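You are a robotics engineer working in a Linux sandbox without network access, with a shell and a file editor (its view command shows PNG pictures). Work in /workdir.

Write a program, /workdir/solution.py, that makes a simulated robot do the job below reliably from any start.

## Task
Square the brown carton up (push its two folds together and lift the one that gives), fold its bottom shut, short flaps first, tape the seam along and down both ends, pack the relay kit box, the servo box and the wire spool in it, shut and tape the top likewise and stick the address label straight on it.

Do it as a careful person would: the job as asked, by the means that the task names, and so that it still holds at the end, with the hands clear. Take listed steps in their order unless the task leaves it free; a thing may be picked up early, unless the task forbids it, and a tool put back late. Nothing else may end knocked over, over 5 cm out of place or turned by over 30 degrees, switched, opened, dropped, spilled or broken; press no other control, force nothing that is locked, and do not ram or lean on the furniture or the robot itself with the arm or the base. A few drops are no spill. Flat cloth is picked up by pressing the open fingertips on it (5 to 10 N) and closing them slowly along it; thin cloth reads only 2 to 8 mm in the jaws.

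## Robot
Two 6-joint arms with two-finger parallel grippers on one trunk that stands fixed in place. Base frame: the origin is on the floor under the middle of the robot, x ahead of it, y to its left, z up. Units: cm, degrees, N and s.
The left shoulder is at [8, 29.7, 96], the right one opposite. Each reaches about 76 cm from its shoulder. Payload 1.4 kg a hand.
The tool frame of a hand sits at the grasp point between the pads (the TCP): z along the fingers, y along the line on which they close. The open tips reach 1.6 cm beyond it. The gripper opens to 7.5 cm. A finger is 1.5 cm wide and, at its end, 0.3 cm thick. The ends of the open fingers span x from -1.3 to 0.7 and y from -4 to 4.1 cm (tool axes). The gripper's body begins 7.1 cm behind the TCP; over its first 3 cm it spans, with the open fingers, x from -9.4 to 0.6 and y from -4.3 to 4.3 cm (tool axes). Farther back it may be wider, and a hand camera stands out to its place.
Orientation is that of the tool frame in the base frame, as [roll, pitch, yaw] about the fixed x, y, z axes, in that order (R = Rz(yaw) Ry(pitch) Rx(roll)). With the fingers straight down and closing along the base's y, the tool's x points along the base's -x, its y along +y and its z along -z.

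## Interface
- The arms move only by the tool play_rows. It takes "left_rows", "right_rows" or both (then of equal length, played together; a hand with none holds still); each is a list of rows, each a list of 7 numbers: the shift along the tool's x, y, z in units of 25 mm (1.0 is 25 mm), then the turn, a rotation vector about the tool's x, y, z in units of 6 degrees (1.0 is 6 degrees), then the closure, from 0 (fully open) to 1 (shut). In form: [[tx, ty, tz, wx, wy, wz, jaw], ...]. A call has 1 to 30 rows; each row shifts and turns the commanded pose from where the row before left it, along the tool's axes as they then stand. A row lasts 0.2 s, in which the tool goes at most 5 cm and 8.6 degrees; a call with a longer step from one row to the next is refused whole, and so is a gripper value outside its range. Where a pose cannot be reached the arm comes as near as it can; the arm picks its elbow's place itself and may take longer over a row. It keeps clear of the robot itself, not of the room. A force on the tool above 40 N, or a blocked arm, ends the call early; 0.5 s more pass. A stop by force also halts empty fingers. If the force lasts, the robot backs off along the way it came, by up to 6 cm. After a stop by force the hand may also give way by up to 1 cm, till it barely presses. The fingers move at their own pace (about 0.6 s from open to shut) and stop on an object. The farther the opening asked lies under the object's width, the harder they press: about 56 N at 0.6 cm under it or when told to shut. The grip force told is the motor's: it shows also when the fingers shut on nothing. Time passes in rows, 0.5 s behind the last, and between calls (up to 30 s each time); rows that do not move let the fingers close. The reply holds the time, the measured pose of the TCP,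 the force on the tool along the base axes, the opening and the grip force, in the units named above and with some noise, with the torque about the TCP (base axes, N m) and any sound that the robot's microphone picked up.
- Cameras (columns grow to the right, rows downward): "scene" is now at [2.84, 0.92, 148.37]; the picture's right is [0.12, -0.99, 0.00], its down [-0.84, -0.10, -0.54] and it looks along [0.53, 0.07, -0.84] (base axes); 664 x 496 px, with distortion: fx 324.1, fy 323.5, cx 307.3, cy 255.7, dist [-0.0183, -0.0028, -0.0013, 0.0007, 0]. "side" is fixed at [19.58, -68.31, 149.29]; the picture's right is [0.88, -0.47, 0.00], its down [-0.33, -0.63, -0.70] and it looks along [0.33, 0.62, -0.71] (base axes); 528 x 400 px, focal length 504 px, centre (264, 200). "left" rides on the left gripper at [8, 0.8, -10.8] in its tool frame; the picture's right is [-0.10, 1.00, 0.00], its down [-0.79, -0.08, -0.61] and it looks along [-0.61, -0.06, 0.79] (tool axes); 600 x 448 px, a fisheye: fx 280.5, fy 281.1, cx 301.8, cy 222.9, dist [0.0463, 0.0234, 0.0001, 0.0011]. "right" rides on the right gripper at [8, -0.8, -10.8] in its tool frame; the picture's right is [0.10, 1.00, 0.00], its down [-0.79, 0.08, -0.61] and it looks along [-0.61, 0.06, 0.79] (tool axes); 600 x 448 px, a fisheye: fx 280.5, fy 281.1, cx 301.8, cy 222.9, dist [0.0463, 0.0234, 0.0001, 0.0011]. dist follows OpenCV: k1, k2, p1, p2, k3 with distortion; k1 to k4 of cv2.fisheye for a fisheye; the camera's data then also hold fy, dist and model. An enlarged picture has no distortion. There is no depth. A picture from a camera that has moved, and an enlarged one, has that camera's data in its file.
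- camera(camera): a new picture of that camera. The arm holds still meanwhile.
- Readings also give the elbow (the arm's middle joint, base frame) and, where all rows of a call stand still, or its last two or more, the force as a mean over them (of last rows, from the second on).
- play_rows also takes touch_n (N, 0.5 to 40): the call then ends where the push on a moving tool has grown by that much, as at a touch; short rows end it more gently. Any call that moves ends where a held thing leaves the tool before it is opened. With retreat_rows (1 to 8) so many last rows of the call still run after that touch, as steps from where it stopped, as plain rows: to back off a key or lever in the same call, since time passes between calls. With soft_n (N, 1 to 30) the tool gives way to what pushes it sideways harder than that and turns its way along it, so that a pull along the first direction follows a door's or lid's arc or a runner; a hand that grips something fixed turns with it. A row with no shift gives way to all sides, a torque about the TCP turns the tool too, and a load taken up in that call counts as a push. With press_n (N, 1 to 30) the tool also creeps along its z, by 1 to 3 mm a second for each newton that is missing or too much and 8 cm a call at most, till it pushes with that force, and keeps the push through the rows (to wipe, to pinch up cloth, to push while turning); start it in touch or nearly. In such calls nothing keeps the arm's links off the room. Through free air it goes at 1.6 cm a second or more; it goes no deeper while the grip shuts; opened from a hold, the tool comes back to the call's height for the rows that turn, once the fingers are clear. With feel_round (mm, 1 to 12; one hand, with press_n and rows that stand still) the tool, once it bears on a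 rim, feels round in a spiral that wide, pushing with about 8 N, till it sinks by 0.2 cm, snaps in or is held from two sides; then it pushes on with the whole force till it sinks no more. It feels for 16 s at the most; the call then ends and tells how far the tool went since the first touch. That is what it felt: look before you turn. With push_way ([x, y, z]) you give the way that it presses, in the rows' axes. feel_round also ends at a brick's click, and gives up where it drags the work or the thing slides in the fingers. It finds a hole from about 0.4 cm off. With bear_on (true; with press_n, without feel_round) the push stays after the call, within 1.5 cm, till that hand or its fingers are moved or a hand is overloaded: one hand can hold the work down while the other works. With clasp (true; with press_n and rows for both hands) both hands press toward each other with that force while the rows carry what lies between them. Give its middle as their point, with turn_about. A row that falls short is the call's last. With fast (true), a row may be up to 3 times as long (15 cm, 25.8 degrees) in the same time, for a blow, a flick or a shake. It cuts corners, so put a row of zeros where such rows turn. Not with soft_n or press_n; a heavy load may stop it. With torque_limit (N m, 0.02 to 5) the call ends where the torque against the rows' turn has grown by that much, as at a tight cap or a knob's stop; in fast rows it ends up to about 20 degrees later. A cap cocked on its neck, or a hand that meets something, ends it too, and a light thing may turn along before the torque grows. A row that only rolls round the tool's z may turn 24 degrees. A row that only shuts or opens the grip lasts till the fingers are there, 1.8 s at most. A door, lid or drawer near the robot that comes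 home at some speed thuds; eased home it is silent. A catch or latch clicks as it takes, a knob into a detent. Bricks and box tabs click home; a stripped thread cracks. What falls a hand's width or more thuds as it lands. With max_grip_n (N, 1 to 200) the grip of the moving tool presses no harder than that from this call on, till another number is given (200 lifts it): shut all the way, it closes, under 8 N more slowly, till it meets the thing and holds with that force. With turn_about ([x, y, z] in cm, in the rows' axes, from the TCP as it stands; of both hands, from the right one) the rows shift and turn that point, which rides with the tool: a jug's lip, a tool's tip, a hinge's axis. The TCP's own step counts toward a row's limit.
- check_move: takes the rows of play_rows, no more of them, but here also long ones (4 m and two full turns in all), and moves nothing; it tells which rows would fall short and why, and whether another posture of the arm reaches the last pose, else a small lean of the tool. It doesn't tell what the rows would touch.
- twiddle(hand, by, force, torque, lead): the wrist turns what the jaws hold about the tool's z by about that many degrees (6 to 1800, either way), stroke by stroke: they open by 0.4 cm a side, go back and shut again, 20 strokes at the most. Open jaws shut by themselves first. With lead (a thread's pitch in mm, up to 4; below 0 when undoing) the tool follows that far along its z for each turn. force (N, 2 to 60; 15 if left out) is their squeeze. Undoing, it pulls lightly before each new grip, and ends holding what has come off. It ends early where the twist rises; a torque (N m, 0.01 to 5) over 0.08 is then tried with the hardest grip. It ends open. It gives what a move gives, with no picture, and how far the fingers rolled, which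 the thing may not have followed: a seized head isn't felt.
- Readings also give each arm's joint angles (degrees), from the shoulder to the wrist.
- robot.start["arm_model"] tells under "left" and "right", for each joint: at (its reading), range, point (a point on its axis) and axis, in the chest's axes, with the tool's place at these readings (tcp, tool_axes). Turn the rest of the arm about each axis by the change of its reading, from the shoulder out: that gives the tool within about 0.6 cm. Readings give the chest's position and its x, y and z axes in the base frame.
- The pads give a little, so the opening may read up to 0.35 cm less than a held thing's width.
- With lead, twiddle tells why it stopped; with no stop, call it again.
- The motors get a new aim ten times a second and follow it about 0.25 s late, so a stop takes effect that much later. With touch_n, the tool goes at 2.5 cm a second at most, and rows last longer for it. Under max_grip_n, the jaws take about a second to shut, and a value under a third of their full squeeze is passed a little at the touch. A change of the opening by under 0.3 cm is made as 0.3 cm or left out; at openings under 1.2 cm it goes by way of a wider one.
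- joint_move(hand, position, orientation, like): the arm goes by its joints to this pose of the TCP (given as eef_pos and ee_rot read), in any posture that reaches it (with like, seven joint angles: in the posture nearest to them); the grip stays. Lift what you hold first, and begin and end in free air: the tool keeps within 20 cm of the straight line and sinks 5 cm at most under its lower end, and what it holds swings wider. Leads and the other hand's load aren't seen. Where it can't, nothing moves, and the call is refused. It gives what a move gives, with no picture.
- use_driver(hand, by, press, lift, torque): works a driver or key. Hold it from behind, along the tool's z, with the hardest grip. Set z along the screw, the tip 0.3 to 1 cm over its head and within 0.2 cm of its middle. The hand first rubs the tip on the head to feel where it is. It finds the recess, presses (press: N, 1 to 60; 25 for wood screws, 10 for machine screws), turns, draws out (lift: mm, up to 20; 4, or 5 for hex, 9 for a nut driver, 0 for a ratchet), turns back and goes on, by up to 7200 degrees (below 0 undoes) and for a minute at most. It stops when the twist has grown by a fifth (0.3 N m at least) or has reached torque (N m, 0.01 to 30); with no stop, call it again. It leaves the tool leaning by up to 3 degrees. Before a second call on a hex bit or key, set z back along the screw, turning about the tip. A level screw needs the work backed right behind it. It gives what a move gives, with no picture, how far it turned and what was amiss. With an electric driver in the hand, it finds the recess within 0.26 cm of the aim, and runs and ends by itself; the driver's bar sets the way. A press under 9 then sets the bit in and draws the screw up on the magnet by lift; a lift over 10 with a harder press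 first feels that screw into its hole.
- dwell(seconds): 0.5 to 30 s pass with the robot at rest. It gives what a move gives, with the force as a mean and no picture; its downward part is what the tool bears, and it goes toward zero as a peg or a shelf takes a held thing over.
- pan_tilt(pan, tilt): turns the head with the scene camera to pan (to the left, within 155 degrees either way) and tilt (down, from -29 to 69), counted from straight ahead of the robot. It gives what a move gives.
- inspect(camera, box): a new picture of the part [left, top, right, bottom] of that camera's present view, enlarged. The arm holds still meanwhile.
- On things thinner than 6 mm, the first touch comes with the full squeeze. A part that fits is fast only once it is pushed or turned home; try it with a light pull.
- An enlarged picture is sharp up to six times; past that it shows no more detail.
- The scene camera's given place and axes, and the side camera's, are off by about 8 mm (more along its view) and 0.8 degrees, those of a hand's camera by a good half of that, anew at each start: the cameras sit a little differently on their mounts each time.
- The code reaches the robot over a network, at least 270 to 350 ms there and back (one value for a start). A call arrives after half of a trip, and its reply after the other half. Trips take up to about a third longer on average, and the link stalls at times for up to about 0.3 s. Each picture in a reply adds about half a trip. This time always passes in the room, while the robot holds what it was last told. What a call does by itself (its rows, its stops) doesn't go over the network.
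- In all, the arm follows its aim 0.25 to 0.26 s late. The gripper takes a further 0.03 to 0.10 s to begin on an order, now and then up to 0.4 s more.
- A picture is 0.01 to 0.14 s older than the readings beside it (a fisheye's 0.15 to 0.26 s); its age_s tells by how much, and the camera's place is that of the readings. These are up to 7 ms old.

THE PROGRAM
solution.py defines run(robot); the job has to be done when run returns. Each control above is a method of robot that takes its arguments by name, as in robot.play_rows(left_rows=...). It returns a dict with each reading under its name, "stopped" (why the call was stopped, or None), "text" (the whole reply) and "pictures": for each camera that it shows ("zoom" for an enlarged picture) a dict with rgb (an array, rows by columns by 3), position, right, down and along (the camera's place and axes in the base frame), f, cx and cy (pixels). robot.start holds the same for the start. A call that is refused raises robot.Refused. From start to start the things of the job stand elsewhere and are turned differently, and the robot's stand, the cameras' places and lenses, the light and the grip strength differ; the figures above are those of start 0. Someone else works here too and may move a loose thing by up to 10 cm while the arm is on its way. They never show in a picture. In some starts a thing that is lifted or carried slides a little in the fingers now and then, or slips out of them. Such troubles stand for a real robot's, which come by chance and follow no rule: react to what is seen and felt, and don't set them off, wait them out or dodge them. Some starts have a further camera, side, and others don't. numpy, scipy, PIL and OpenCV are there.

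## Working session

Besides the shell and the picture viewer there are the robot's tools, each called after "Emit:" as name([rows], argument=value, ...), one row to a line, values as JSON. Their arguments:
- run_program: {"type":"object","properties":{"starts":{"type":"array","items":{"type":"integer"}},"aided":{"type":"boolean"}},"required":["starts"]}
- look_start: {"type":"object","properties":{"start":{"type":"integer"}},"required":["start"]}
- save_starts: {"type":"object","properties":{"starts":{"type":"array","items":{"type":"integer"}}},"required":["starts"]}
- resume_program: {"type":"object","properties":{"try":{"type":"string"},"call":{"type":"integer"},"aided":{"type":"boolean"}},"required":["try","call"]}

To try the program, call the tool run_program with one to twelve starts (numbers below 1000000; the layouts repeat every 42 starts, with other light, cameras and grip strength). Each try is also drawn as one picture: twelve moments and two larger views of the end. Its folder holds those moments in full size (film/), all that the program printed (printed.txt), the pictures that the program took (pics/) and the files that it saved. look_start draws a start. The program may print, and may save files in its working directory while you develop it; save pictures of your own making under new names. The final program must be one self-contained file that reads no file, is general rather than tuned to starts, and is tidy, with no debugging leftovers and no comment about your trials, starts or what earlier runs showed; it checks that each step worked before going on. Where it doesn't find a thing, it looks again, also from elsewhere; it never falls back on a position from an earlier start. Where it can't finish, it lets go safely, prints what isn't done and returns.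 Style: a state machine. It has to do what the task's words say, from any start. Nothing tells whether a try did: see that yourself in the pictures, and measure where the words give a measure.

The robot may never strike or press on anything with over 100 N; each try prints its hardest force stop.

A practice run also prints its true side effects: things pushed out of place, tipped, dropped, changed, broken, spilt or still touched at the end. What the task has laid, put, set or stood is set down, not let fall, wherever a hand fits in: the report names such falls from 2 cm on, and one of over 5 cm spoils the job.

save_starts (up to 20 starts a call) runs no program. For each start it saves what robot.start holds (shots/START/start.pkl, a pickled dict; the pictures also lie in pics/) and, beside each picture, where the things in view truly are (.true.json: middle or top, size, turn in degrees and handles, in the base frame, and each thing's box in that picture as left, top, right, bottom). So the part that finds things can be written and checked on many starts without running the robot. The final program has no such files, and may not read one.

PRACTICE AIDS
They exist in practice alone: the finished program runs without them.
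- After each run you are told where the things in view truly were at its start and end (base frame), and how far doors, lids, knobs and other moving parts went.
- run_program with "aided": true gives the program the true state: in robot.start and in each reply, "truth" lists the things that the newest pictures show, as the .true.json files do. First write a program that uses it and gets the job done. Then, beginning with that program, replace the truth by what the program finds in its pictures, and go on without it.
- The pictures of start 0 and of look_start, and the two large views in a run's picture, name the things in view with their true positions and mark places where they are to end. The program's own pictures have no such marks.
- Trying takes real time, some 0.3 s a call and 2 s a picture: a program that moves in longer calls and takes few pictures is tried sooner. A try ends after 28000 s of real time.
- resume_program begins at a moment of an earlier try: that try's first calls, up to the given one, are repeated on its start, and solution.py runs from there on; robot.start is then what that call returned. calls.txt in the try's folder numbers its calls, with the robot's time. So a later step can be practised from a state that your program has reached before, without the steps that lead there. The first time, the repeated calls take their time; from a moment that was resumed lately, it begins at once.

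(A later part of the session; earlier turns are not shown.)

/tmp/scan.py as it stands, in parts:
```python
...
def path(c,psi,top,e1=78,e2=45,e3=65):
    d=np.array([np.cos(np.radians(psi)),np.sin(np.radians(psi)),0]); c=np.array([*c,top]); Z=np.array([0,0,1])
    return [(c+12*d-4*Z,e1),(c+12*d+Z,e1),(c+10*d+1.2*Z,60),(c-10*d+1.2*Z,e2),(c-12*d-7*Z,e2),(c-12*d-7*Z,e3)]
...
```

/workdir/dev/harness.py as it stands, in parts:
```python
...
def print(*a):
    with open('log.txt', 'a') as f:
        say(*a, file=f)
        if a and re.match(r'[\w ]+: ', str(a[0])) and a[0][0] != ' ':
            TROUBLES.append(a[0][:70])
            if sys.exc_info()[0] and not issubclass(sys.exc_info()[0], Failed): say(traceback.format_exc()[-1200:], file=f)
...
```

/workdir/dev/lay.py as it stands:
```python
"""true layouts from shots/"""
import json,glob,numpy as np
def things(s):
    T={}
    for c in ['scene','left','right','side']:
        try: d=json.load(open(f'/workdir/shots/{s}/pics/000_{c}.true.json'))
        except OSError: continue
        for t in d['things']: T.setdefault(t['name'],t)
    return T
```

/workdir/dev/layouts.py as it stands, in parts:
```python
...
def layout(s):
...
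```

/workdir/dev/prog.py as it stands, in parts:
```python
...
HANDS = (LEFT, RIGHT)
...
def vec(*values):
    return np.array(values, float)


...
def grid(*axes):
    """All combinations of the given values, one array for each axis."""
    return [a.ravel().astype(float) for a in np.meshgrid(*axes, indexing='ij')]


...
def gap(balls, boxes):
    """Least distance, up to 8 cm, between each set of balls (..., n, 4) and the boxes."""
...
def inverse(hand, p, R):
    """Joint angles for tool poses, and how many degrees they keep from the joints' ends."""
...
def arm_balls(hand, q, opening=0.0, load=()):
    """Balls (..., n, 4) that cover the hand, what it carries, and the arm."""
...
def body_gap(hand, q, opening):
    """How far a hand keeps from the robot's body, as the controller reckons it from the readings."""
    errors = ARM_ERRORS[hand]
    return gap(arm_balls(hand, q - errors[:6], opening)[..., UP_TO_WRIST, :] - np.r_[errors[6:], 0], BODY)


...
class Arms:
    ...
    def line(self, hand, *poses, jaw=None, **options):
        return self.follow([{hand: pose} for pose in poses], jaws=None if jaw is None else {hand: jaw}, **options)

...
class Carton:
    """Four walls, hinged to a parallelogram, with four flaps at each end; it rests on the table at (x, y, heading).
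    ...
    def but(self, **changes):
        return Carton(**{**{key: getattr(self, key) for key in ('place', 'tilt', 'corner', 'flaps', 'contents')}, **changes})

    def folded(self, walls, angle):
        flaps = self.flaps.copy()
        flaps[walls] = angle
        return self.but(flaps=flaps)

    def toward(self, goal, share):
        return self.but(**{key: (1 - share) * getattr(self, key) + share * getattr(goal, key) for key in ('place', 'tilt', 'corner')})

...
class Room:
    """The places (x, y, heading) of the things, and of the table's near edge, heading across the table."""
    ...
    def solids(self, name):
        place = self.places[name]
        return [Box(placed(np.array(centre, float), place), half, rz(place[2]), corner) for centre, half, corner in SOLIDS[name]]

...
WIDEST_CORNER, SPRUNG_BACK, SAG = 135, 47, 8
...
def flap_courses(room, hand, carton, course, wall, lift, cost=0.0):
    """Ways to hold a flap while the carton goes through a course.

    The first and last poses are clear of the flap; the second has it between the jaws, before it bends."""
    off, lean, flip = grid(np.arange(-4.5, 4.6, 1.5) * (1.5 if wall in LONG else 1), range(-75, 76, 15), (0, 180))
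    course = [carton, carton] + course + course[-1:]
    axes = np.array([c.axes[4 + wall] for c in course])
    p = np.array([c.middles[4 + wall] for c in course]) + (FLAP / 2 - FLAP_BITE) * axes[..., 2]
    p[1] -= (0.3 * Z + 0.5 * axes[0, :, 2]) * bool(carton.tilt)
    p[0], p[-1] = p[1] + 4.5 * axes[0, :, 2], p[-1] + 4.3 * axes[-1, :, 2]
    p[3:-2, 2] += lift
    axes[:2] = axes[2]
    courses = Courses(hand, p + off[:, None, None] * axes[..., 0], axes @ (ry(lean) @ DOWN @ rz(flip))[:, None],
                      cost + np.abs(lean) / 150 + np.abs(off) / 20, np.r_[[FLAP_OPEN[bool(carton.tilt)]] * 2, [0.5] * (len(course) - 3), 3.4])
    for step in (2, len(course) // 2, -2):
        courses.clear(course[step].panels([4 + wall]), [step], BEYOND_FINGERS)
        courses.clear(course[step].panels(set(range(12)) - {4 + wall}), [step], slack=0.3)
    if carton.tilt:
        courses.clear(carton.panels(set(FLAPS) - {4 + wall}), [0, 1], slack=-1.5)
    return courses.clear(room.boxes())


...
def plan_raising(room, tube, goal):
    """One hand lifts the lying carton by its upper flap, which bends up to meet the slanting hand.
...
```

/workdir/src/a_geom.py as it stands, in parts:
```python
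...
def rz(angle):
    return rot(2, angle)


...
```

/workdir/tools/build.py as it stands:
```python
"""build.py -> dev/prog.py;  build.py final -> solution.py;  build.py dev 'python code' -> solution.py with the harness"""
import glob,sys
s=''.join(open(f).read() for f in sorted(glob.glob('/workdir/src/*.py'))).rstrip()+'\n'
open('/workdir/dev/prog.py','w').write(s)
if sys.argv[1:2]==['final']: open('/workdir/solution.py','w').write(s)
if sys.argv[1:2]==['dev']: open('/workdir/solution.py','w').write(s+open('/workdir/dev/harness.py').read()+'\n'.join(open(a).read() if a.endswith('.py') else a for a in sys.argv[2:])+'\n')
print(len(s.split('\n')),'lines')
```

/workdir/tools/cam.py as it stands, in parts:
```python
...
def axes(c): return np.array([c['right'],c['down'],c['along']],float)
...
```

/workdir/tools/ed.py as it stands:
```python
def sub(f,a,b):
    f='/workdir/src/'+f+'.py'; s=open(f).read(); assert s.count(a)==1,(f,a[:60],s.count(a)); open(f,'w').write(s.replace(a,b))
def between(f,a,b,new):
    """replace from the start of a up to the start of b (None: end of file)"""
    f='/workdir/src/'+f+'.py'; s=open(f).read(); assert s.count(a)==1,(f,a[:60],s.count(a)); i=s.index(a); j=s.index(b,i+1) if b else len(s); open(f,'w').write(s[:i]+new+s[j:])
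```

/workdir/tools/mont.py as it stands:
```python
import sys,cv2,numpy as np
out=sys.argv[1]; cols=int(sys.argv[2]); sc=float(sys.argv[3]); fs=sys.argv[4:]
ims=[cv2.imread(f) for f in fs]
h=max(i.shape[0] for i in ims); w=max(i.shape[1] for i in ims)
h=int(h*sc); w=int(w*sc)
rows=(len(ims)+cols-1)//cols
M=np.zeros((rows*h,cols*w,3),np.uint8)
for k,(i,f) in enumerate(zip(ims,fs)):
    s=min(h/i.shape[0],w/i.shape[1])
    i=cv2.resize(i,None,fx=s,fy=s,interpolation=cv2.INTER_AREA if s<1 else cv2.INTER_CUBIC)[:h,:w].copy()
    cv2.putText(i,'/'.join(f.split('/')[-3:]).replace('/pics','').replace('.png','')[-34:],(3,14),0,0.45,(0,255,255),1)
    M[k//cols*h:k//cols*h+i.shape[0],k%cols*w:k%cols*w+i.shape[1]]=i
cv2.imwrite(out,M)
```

```bash
cd /workdir; cat > dev/t_up.py <<'E'
import sys; sys.path.insert(0,'/workdir/dev')
from layouts import *
r=Room(); r.edge=vec(0,0,0)
for h in (-75,-90,-105,-120):
    print('heading',h)
    for x in (36,39,42,45,48,51,54):
        row=[]
        for y in (6,0,-6,-12,-18,-24,-30):
            tube=Carton(vec(x,y,h),90,47); goal=tube.but(tilt=0,place=vec(min(x,42),y*.7,h/2-45))
            p=plan_raising(r,tube,goal); row.append('%5.1f%s'%(p.score,list(p.poses)[0][0]) if p else '   -  ')
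        print(x,*row)
E
time python3 dev/t_up.py
```

```text
heading -75
36    -      -      -      -      -      -      -  
39   0.1l  -0.6l  -0.6l  -0.8l  -1.5l  -1.5r    -  
42   0.8l   0.8l   0.3l  -0.3l  -1.0l  -1.0l    -  
45   0.9l   0.9l   0.4l   0.0l  -0.5l  -0.8l    -  
48   0.9l   0.9l   0.4l   0.1l  -0.3l  -0.8l    -  
51   0.9l   0.9l   0.4l   0.1l  -0.3l  -0.8l    -  
54   0.9l   0.9l   0.4l   0.1l  -0.3l  -0.8l    -  
heading -90
36    -      -      -      -      -      -      -  
39    -      -      -      -      -    -1.2r  -1.2r
42   0.5l   0.0r  -1.0l  -1.0l  -1.1l  -1.4l    -  
45   0.8l   0.4l  -0.2l  -0.3l  -0.8l  -0.9l    -  
48   0.9l   0.5r   0.0r  -0.1r  -0.4r  -0.9l    -  
51   0.9l   0.5r   0.4r   0.1r  -0.4r  -0.9l    -  
54   0.9l   0.5r   0.5r   0.5r  -0.2r  -0.9l    -  
heading -105
36    -      -      -      -      -      -      -  
39    -    -1.2r  -0.4r  -0.4r  -0.4r    -      -  
42   0.0r   0.2r   0.3r   0.3r  -0.1r    -      -  
45   0.5r   0.8r   0.9r   0.6r   0.2r  -0.7r    -  
48   0.5r   0.8r   0.9r   0.6r   0.2r  -0.4r  -1.1r
51   0.6r   0.9r   1.1r   0.7r   0.3r  -0.1r  -0.7r
54   0.6r   0.9r   1.1r   0.7r   0.4r   0.1r  -0.4r
heading -120
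36  -1.4l  -1.3l  -1.3l  -0.9r  -0.9r  -0.9r    -  
39  -0.6r  -0.4r  -0.4r  -0.4r  -0.4r  -0.4r  -0.9r
42  -0.2r   0.2r   0.3r   0.6r   0.6r   0.6r  -1.2r
45   0.6r   1.1r   1.1r   1.1r   1.1r   0.9r  -0.2r
48   0.9r   1.4r   1.4r   1.4r   1.4r   1.1r   0.2r
51   1.1r   1.6r   1.6r   1.6r   1.6r   1.1r   0.5r
54   1.1r   1.6r   1.6r   1.6r   1.6r   1.1r   0.5r
real	0m15.941s
user	0m15.832s
sys	0m0.300s
```

```bash
cd /workdir; cat > dev/draw.py <<'E'
import cv2,numpy as np
def draw(M,room,cartons,title='',S=5):
    im=np.full((90*S,150*S,3),255,np.uint8); px=lambda p:(int((70-p[1])*S),int((85-p[0])*S))
    e=room.edge; d=M.rz(e[2])[:2,1]; cv2.line(im,px(e[:2]+99*d),px(e[:2]-99*d),(0,160,0),1)
    for b,col in [(b,(0,0,0)) for n in room.places for b in room.solids(n)[:1 if n=='leaflet' else 9]]+[(M.PLATE,(120,120,120))]:
        P=np.array([px(b.centre+b.R@(b.half*[x,y,0])) for x,y in((1,1),(1,-1),(-1,-1),(-1,1))]); cv2.polylines(im,[P],True,col,1)
    for y in(30,-30): cv2.circle(im,px((6,y)),5,(0,0,0),-1)
    for x in range(0,81,20):
        for y in range(-60,61,20): cv2.circle(im,px((x,y)),1,(200,0,0),-1)
    for c,col in zip(cartons,[(0,0,255),(255,0,0),(0,160,255),(200,0,200)]):
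        for k in range(12): cv2.polylines(im,[cv2.convexHull(np.array([px(p) for p in c.points[k]]))],True,col,1)
    cv2.putText(im,title,(5,20),0,.6,(0,0,0),1); return im
def sheet(ims,cols=2):
    ims=ims+[ims[0]*0]*(-len(ims)%cols); cv2.imwrite('/workdir/view/m.png',np.vstack([np.hstack(ims[k:k+cols]) for k in range(0,len(ims),cols)]))
E
grep -n "class Box" -A14 src/a_geom.py; grep -n "^Box" -A4 src/a_geom.py; python3 - <<'E'
import sys; sys.path.insert(0,'/workdir/dev')
import layouts as L, draw
ims=[]
for n in (20,21,4,18,40,7,9,27):
    r,f=L.layout(n); ims.append(draw.draw(L,r,[f],str(n),4))
draw.sheet(ims)
E
```

```text
101:class Box:
102-    """An oriented box; with `corner` its upright edges are rounded."""
103-
104-    def __init__(self, centre, half, R=np.eye(3), corner=0.0):
105-        self.centre, self.half, self.R, self.corner = np.array(centre, float), np.array(half, float), R, corner
106-
107-    def distance(self, points):
108-        d = np.abs((points - self.centre) @ self.R) - self.half
109-        flat = np.hypot(np.maximum(d[..., 0] + self.corner, 0), np.maximum(d[..., 1] + self.corner, 0))
110-        flat += np.minimum(np.maximum(d[..., 0], d[..., 1]) + self.corner, 0) - self.corner
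111-        return np.hypot(np.maximum(flat, 0), np.maximum(d[..., 2], 0)) + np.minimum(np.maximum(flat, d[..., 2]), 0)
112-
113-
114-def gap(balls, boxes):
115-    """Least distance, up to 8 cm, between each set of balls (..., n, 4) and the boxes."""
```

View /workdir/view/m.png

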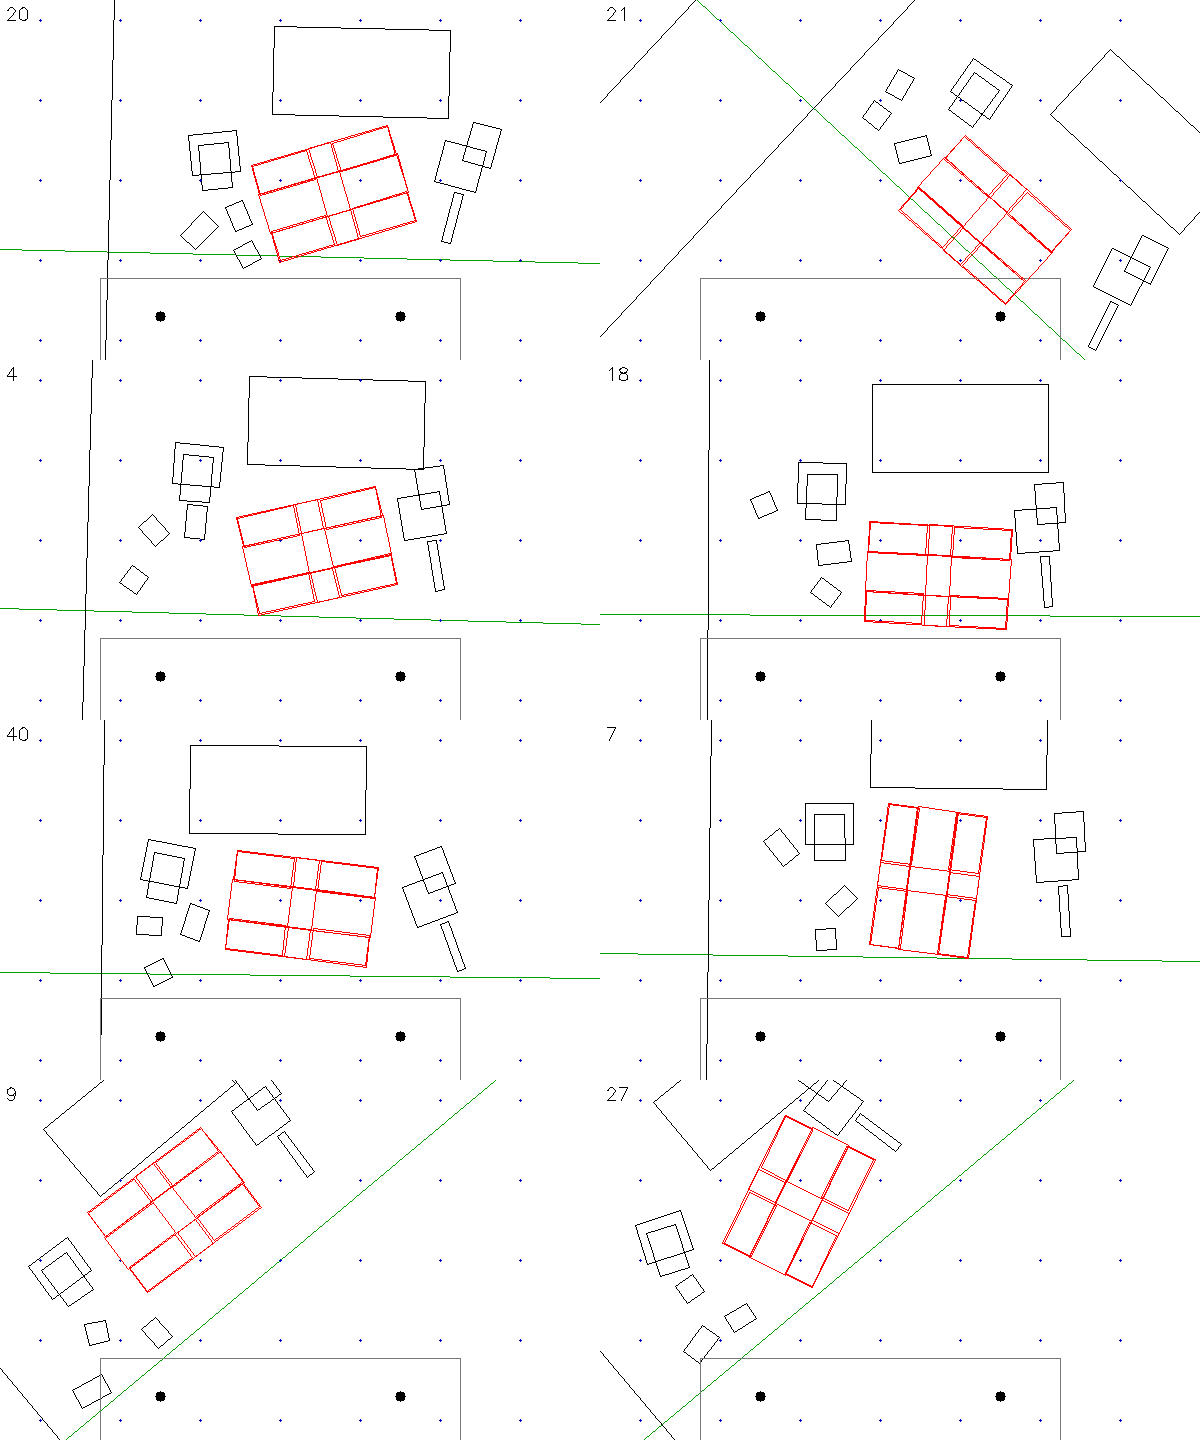

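```bash
cd /workdir; cat > dev/t_up2.py <<'E'
import sys; sys.path.insert(0,'/workdir/dev')
from layouts import *
r=Room(); r.edge=vec(0,0,0)
def parts(c):
    b=arm_balls(c.hand,c.q,c.opening,c.load); sp=inverse(c.hand,c.p,c.R)[1]
    out={'joint':np.minimum(sp,84-np.abs(c.q[...,4]-90))/6,'body':2*body_gap(c.hand,c.q,c.opening)+.4}
    for k,(boxes,steps,part,w,sl) in enumerate(c.checks):
        g=np.full(sp.shape,9.); g[:,steps]=w*(gap(b[:,steps,part],boxes)+sl); out['c%d'%k]=g
    return out
for x,y,h in ((39,-9,-90),(37,-9,-90),(42,-15,-90),(40,-29,-99)):
    tube=Carton(vec(x,y,h),90,47); goal=tube.but(tilt=0,place=vec(min(x,42),y*.7,h/2-45))
    landing = goal.but(tilt=SAG, place=goal.place - np.r_[2.7 * goal.R[:2, 1], 0])
    for bend in (30,40,50):
        course = [tube.toward(landing, share).but(tilt=tilt).folded([2], -SAG) for share, tilt in ((0, 90 - bend + SAG), (0.25, 50), (0.5, 33), (0.8, 18), (1, SAG), (1, SAG))]
        course = [tube.folded([2], -bend), *course, goal]
        for hand in HANDS:
            c=flap_courses(r, hand, tube, course, 2, vec(1, 3, 3, 3, 3, 0.3)); P=parts(c); A=np.min(list(P.values()),0)
            off, lean, flip = grid(np.arange(-4.5, 4.6, 1.5) * 1.5, range(-75, 76, 15), (0, 180))
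            k=A[:,1:].min(1).argmax()
            print(x,y,h,bend,hand[0],'all %.1f'%A.min(1).max(),'w/o0 %.1f'%A[:,1:].min(1).max(),(off[k],lean[k],flip[k]),{n:'%.1f@%d'%(v[k].min(),v[k].argmin()) for n,v in P.items() if v[k].min()<1.2})
E
python3 dev/t_up2.py
```

```text
39 -9 -90 30 l all -2.2 w/o0 -0.2 (-2.25, -45.0, 0.0) {'joint': '0.2@10', 'body': '-3.8@0', 'c0': '-2.2@0'}
39 -9 -90 30 r all -2.1 w/o0 0.9 (-6.75, 30.0, 180.0) {'joint': '0.8@0', 'body': '-3.6@0', 'c0': '-2.5@0'}
39 -9 -90 40 l all -2.0 w/o0 1.5 (-4.5, -45.0, 0.0) {'body': '-2.5@0', 'c0': '-0.6@0'}
39 -9 -90 40 r all -1.8 w/o0 1.2 (-6.75, 30.0, 180.0) {'joint': '1.2@10', 'body': '-3.0@0', 'c0': '-0.8@0'}
39 -9 -90 50 l all -0.3 w/o0 1.5 (-4.5, -45.0, 0.0) {'body': '-0.9@0', 'c0': '-0.1@0'}
39 -9 -90 50 r all -0.9 w/o0 1.3 (-2.25, 30.0, 180.0) {'joint': '0.8@0', 'body': '-2.0@0', 'c0': '0.0@0'}
37 -9 -90 30 l all -3.2 w/o0 -2.0 (-6.75, -30.0, 180.0) {'joint': '-2.0@5', 'body': '-4.1@0', 'c0': '-1.9@0', 'c6': '0.0@9', 'c7': '-1.5@1'}
37 -9 -90 30 r all -3.6 w/o0 -1.0 (-4.5, 15.0, 180.0) {'joint': '-0.6@10', 'body': '-5.6@0', 'c0': '-3.2@0'}
37 -9 -90 40 l all -3.2 w/o0 -0.0 (-2.25, -60.0, 0.0) {'body': '-4.4@0', 'c0': '-1.9@0', 'c1': '0.9@2', 'c5': '0.9@9', 'c7': '0.2@1'}
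37 -9 -90 40 r all -2.1 w/o0 -0.1 (-6.75, 30.0, 180.0) {'body': '-4.6@0', 'c0': '-2.2@0'}
37 -9 -90 50 l all -2.6 w/o0 1.8 (-4.5, -45.0, 0.0) {'body': '-2.6@0', 'c0': '-1.1@0'}
37 -9 -90 50 r all -1.8 w/o0 1.6 (-6.75, 30.0, 180.0) {'body': '-3.4@0', 'c0': '-1.2@0'}
42 -15 -90 30 l all -2.0 w/o0 0.4 (-2.25, -60.0, 0.0) {'joint': '1.2@10', 'body': '-2.9@0', 'c0': '-0.3@0', 'c1': '0.9@2', 'c5': '0.9@9', 'c7': '0.4@1'}
42 -15 -90 30 r all -1.5 w/o0 -0.1 (2.25, 60.0, 180.0) {'joint': '-3.7@0', 'body': '-2.9@0', 'c0': '-0.3@0', 'c1': '0.9@2', 'c5': '0.9@9', 'c7': '0.2@1'}
42 -15 -90 40 l all 0.3 w/o0 0.5 (-6.75, -60.0, 0.0) {'body': '0.8@0', 'c0': '0.3@0', 'c6': '0.6@9', 'c7': '0.5@1'}
42 -15 -90 40 r all -1.4 w/o0 0.6 (0.0, 60.0, 180.0) {'joint': '-0.6@0', 'body': '-4.6@0', 'c0': '0.3@0', 'c1': '0.9@2', 'c5': '0.9@9', 'c7': '0.6@1'}
42 -15 -90 50 l all 0.5 w/o0 0.5 (-6.75, -60.0, 0.0) {'c6': '0.6@9', 'c7': '0.5@1'}
42 -15 -90 50 r all 0.4 w/o0 0.9 (0.0, 45.0, 180.0) {'joint': '-0.4@0', 'body': '-7.6@0'}
40 -29 -99 30 l all -2.9 w/o0 -1.0 (-6.75, -75.0, 0.0) {'body': '-3.5@0', 'c0': '-0.7@0', 'c6': '-0.2@9', 'c7': '-1.0@1'}
40 -29 -99 30 r all -1.7 w/o0 -1.1 (4.5, 15.0, 0.0) {'joint': '-0.3@10', 'body': '-4.2@0', 'c0': '-1.2@0', 'c6': '0.6@9', 'c7': '-1.1@1'}
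40 -29 -99 40 l all -0.6 w/o0 -0.6 (-6.75, -75.0, 0.0) {'body': '0.0@0', 'c0': '-0.2@0', 'c6': '-0.2@9', 'c7': '-0.6@1'}
40 -29 -99 40 r all -1.1 w/o0 -0.1 (2.25, 15.0, 0.0) {'joint': '-0.1@10', 'body': '-3.7@0', 'c0': '-0.4@0', 'c6': '0.6@9', 'c7': '0.3@1'}
40 -29 -99 50 l all -0.2 w/o0 -0.2 (-6.75, -75.0, 0.0) {'c6': '-0.2@9', 'c7': '-0.2@1'}
40 -29 -99 50 r all -0.6 w/o0 0.1 (0.0, 15.0, 0.0) {'joint': '0.1@10', 'body': '-4.4@0', 'c0': '0.4@0'}
```

```bash
cd /workdir; PYTHONPATH=tools:$PYTHONPATH python3 - <<'E'
from ed import *
sub('h_plans',"p[0], p[-1] = p[1] + 4.5 * axes[0, :, 2], p[-1] + 4.3 * axes[-1, :, 2]","p[0], p[-1] = p[1] + 4.4 * axes[2, :, 2], p[-1] + 4.3 * axes[-1, :, 2]")
E
python3 tools/build.py; python3 dev/t_up.py; grep -B3 -A3 "flap was missed" runs/07[123]_*/log.txt | cut -c1-170 | grep -v "^--" | head -70
```

```text
2590 lines
heading -75
36   0.7l   0.4l   0.2l   0.2l  -0.5l  -0.8r    -  
39   0.9l   0.8l   0.8l   0.3l  -0.2l  -0.9l  -1.3l
42   0.9l   0.9l   0.4l   0.0l  -0.5l  -0.8l    -  
45   0.9l   0.9l   0.4l   0.1l  -0.3l  -0.8l    -  
48   0.9l   0.9l   0.4l   0.1l  -0.3l  -0.8l    -  
51   0.9l   0.9l   0.4l   0.1l  -0.3l  -0.8l    -  
54   0.9l   0.9l   0.4l   0.1l  -0.3l  -0.8l    -  
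heading -90
36  -0.4r  -0.4r  -0.5r  -0.5l  -0.8l  -1.3l  -1.1r
39   0.5l   0.5l   0.3l  -0.2l  -0.9l  -0.9l  -1.1r
42   0.8l   0.5r  -0.4l  -0.5l  -0.8l  -1.1l    -  
45   0.9l   0.5r   0.3r   0.0r  -0.8l  -0.9l    -  
48   0.9l   0.5r   0.4r   0.0r  -0.4r  -0.9l    -  
51   0.9l   0.5r   0.5r   0.3r  -0.2r  -0.9l    -  
54   0.9l   0.5r   0.5r   0.5r   0.0r  -0.9l    -  
heading -105
36  -0.4r  -0.1r  -0.1r  -0.1r  -0.1r  -1.2l    -  
39   0.7r   0.7r   0.7r   0.5r  -0.0r  -1.3r    -  
42   0.5r   0.7r   0.9r   0.6r   0.0r  -1.4r    -  
45   0.6r   0.9r   1.1r   0.6r   0.2r  -0.7r  -1.1r
48   0.6r   0.9r   1.1r   0.7r   0.3r  -0.2r  -1.1r
51   0.6r   0.9r   1.1r   0.7r   0.4r  -0.0r  -0.7r
54   0.6r   0.9r   1.1r   1.0r   0.4r   0.2r  -0.4r
heading -120
36   0.2l   0.2l  -0.0r  -0.0r   0.0r  -0.0r    -  
39   0.4r   0.5r   0.8r   0.8r   0.8r   0.3r  -0.7r
42   0.9r   1.1r   1.1r   1.1r   1.0r   0.7r  -0.2r
45   1.0r   1.4r   1.4r   1.4r   1.2r   1.0r   0.2r
48   1.1r   1.6r   1.6r   1.6r   1.4r   1.1r   0.3r
51   1.1r   1.6r   1.6r   1.6r   1.6r   1.1r   0.5r
54   1.1r   1.6r   1.6r   1.6r   1.6r   1.1r   0.7r
runs/071_start17/log.txt-  see [ 38.5  -5.1 -83.9] t0 c51 f[ 1  1 -3  0  0  0  0  0] off [-2.5 -2.1  5.1]
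runs/071_start17/log.txt-  bring [ 38.5  -5.1 -83.9] 1.8 cpu6
runs/071_start17/log.txt-  see [ 39.6  -7.4 -89.9] t0 c57 f[ 0  0 -4  0  0  0  0  0] off [ 1.1 -2.3 -6. ]
runs/071_start17/log.txt:true_up: the flap was missed
runs/071_start17/log.txt-true_up @144 t=365
runs/071_start17/log.txt-  bring [ 39.6  -7.4 -89.9] 1.8 cpu0
runs/071_start17/log.txt-  see [ 40.8  -9.8 -95. ] t0 c61 f[ 0  1 -3 -1  0  0  0  0] off [ 1.3 -2.4 -5.1]
runs/071_start17/log.txt:true_up: the flap was missed
runs/071_start17/log.txt-true_up @154 t=389
runs/071_start17/log.txt-  bring [ 40.8  -9.8 -95. ] 1.7 cpu0
runs/071_start17/log.txt-  see [ 41.8 -12.5 -97.4] t0 c62 f[-1  1 -4 -3  0  0  0  0] off [ 0.9 -2.8 -2.4]
runs/071_start17/log.txt:true_up: the flap was missed
runs/071_start17/log.txt-true_up @164 t=413
runs/071_start17/log.txt-  bring [ 41.7 -12.4 -98. ] 1.7 cpu0
runs/071_start17/log.txt-  see [  42.4  -14.7 -103.1] t0 c66 f[ 0 -2 -4 -1  0  0  0  0] off [ 0.7 -2.3 -5.1]
runs/071_start17/log.txt:true_up: the flap was missed
runs/071_start17/log.txt-true_up @174 t=442
runs/071_start17/log.txt-Not done: the step "true_up" and those after it.
runs/071_start17/log.txt-end None @177 t=453 real=554 cpu=75
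runs/072_start21/log.txt-stand_up @421 t=1108
runs/072_start21/log.txt-  bring [  43.1  -28.6 -100.1] 1.2 cpu1
runs/072_start21/log.txt-  see [  48.2  -29.7 -100.1] t90 c87 f[ 0  0  0  0 90 90 90 90] off [ 5.1 -1.1  0. ]
runs/072_start21/log.txt:stand_up: the flap was missed
runs/072_start21/log.txt-stand_up @432 t=1135
runs/072_start21/log.txt-  bring [  48.2  -29.7 -100.1] 1.3 cpu1
runs/072_start21/log.txt-  see [ 51.2 -29.2 -88.1] t90 c85 f[ 0  0  0  0 90 90 90 90] off [ 3.   0.6 12. ]
runs/072_start21/log.txt:stand_up: the flap was missed
runs/072_start21/log.txt-stand_up @444 t=1166
runs/072_start21/log.txt-  bring [ 51.2 -29.2 -88.1] 0.6 cpu2
runs/072_start21/log.txt-stand_up: the carton has been moved
runs/072_start21/log.txt-  bring [ 51.1 -25.  -89.6] 1.3 cpu1
runs/072_start21/log.txt-  STOP@453 stopped in row 4 (right hand): the force on the tool passed its limit at 50 N (the readings are from after the
runs/072_start21/log.txt-  see [ 51.3 -24.5 -91.1] t90 c86 f[ 0  0  0  0 90 90 90 90] off [ 0.2  0.5 -1.5]
runs/072_start21/log.txt:stand_up: the flap was missed
runs/072_start21/log.txt-stand_up @462 t=1222
runs/072_start21/log.txt-  bring [ 51.3 -24.5 -91.1] 1.4 cpu1
runs/072_start21/log.txt-  see [ 51.3 -24.5 -88.1] t90 c86 f[ 0  0  0  0 90 90 90 90] off [-0.  -0.1  3. ]
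runs/072_start21/log.txt:stand_up: the flap was missed
runs/072_start21/log.txt-stand_up @475 t=1254
runs/072_start21/log.txt-Not done: the step "stand_up" and those after it.
runs/072_start21/log.txt-end None @478 t=1260 real=1762 cpu=189
runs/072_start23/log.txt-stand_up @285 t=789
runs/072_start23/log.txt-  bring [ 44.9 -11.5 -65.5] 1.4 cpu1
runs/072_start23/log.txt-  see [ 48.7  -9.9 -69.1] t90 c84 f[ 0  0  0  0 90 90 90 90] off [ 3.8  1.6 -3.6]
runs/072_start23/log.txt:stand_up: the flap was missed
runs/072_start23/log.txt-stand_up @296 t=819
runs/072_start23/log.txt-  bring [ 48.8  -9.8 -68.5] 1.4 cpu1
runs/072_start23/log.txt-  see [ 52.   -9.1 -68.5] t90 c84 f[ 0  0  0  0 90 90 90 90] off [3.2 0.7 0. ]
runs/072_start23/log.txt:stand_up: the flap was missed
runs/072_start23/log.txt-stand_up @308 t=849
runs/072_start23/log.txt-  see [ 52.   -9.3 -69.4] t90 c87 f[ 0  0  0  0 90 90 90 90] off [ 0.1 -0.2 -0.9]
runs/072_start23/log.txt-  bring [ 52.   -9.3 -69.4] 1.4 cpu1
runs/072_start23/log.txt-  see [ 55.2  -8.4 -70.9] t90 c87 f[ 0  0  0  0 90 90 90 90] off [ 3.2  0.9 -1.5]
runs/072_start23/log.txt:stand_up: the flap was missed
runs/072_start23/log.txt-stand_up @320 t=880
runs/072_start23/log.txt-  bring [ 55.3  -8.3 -70.9] 1.5 cpu1
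runs/072_start23/log.txt-  see [ 58.1  -6.8 -77.8] t90 c87 f[ 0  0  0  0 90 90 90 90] off [ 2.9  1.6 -6.9]
runs/072_start23/log.txt:stand_up: the flap was missed
runs/072_start23/log.txt-stand_up @332 t=918
runs/072_start23/log.txt-Not done: the step "stand_up" and those after it.
runs/072_start23/log.txt-end None @335 t=923 real=1364 cpu=120
runs/072_start34/log.txt-stand_up @306 t=888
runs/072_start34/log.txt-  bring [ 48.8 -12.5 -90.1] 1.0 cpu1
runs/072_start34/log.txt-  see [ 53.6 -11.9 -87.1] t90 c87 f[ 0  0  0  0 90 90 90 90] off [4.9 0.6 3. ]
runs/072_start34/log.txt:stand_up: the flap was missed
runs/072_start34/log.txt-stand_up @317 t=915
runs/072_start34/log.txt-  bring [ 53.7 -12.  -87.1] 1.1 cpu1
runs/072_start34/log.txt-  see [ 58.7 -11.2 -85. ] t90 c87 f[ 0  0  0  0 90 90 90 90] off [5.  0.7 2.1]
runs/072_start34/log.txt:stand_up: the flap was missed
runs/072_start34/log.txt-stand_up @329 t=946
```

```bash
cd /workdir; for s in 95 96; do echo $s; ls runs/074_start$s/pics | grep zoom.png | tr '\n' ' ' | sed 's/_zoom.png//g'; echo; done; python3 tools/mont.py view/m.png 6 0.36 $(ls runs/074_start95/pics/*zoom.png | sed -n 5,16p) $(ls runs/074_start96/pics/*zoom.png | sed -n 5,16p); (FAILS=1 python3 dev/mc.py true_up 0 4 7 18 19 20 21 40 1 > /tmp/mc_a.txt 2>&1 &)
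```

```text
95
011 032 055 056 074 079 114 116 128 130 141 143 151 153 161 164 182 184 203 206 219 221 237 274 276 284 286 293 296 304 305 307 317 320 331 336 343 350 357 360 364 372 375 385 391 394 398 406 409 418 424 426 437 439 450 452 459 461 479 481 499 502 513 515 530 565 568 580 583 589 592 605 
96
011 034 057 062 078 084 094 096 130 133 143 146 154 155 157 165 167 178 180 188 190 198 200 219 221 229 231 250 253 265 267 283 319 323 328 330 335 338 344 347 349 357 358 360 370 371 373 380 389 395 398 402 410 413 422 428 431 435 443 446 450 457 464 470 473 483 485 496 498 506 508 525 529 546 549 560 562 577 611 614 626 629 635 638 655 
```

View /workdir/view/m.png

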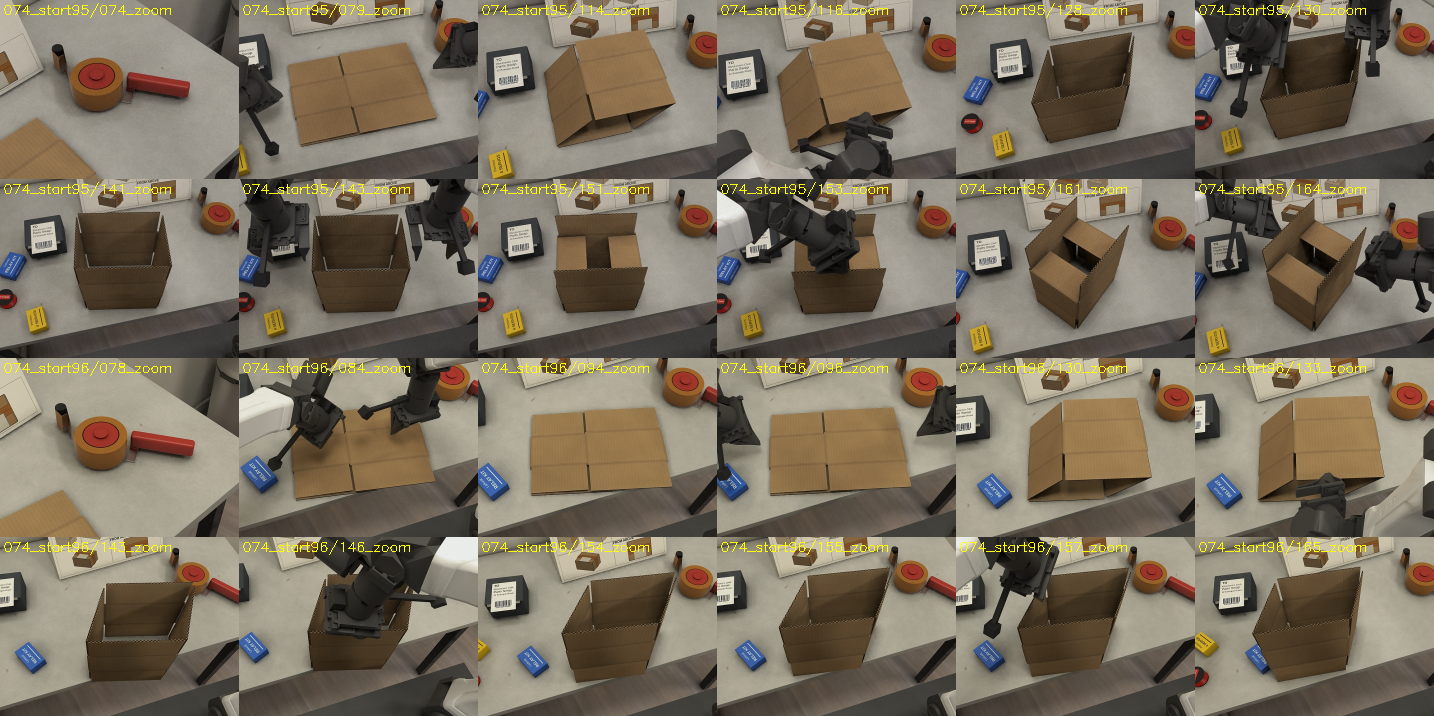

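```bash
cd /workdir; python3 tools/mont.py view/m.png 6 0.36 $(for n in 276 284 286 293 296 304 305 307 317 320 331 336; do echo runs/074_start95/pics/${n}_zoom.png; done) $(for n in 323 328 330 335 338 344 347 349 357 358 360 370; do echo runs/074_start96/pics/${n}_zoom.png; done); cat /tmp/mc_a.txt
```

```text
4_0 ok sq up cpu3
```

View /workdir/view/m.png

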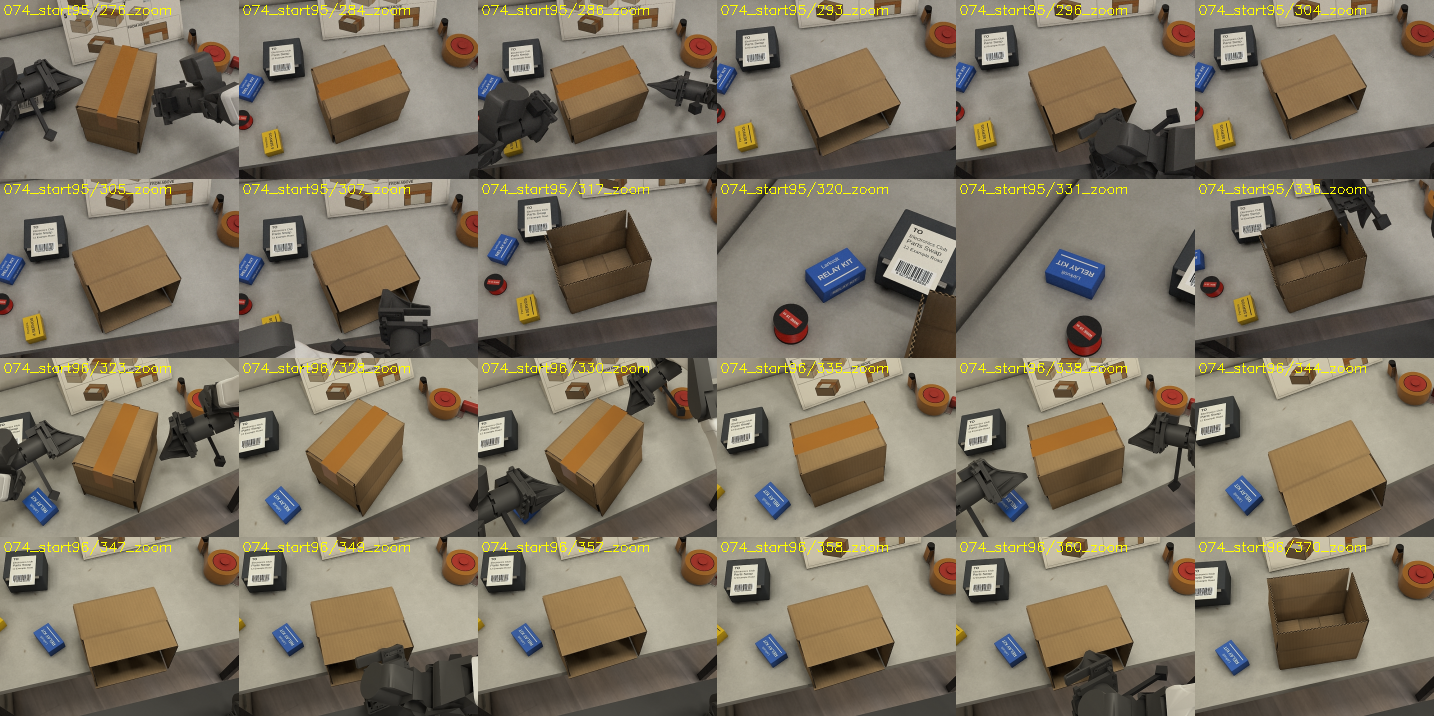

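```bash
cd /workdir; for d in runs/073_start*; do echo "$d: $(awk '/^turn_over/{p=1} /^pick/{p=0} p' $d/log.txt | grep -i 'true\|^stand_up' | cut -c1-60 | tr '\n' ' ')"; done; python3 tools/mont.py view/m.png 2 1 runs/074_start95/pics/{293,304}_zoom.png runs/074_start96/pics/{347,357}_zoom.png; cat /tmp/mc_a.txt
```

```text
runs/073_start0: stand_up @276 t=789 
runs/073_start1: stand_up @323 t=899 
runs/073_start2: stand_up @297 t=853 
runs/073_start21: stand_up @413 t=1051 
runs/073_start23: stand_up @291 t=808 
runs/073_start25: stand_up @288 t=788 
runs/073_start3: stand_up @297 t=814 
runs/073_start34: stand_up @318 t=927 
runs/073_start36: stand_up @372 t=1000 
runs/073_start38: stand_up @285 t=785 
runs/073_start39: stand_up @338 t=934 
runs/073_start41: stand_up @283 t=762 
4_0 ok sq up cpu3
18_0 ok sq (17s) sq up cpu20
19_0 ok sq up cpu3
```

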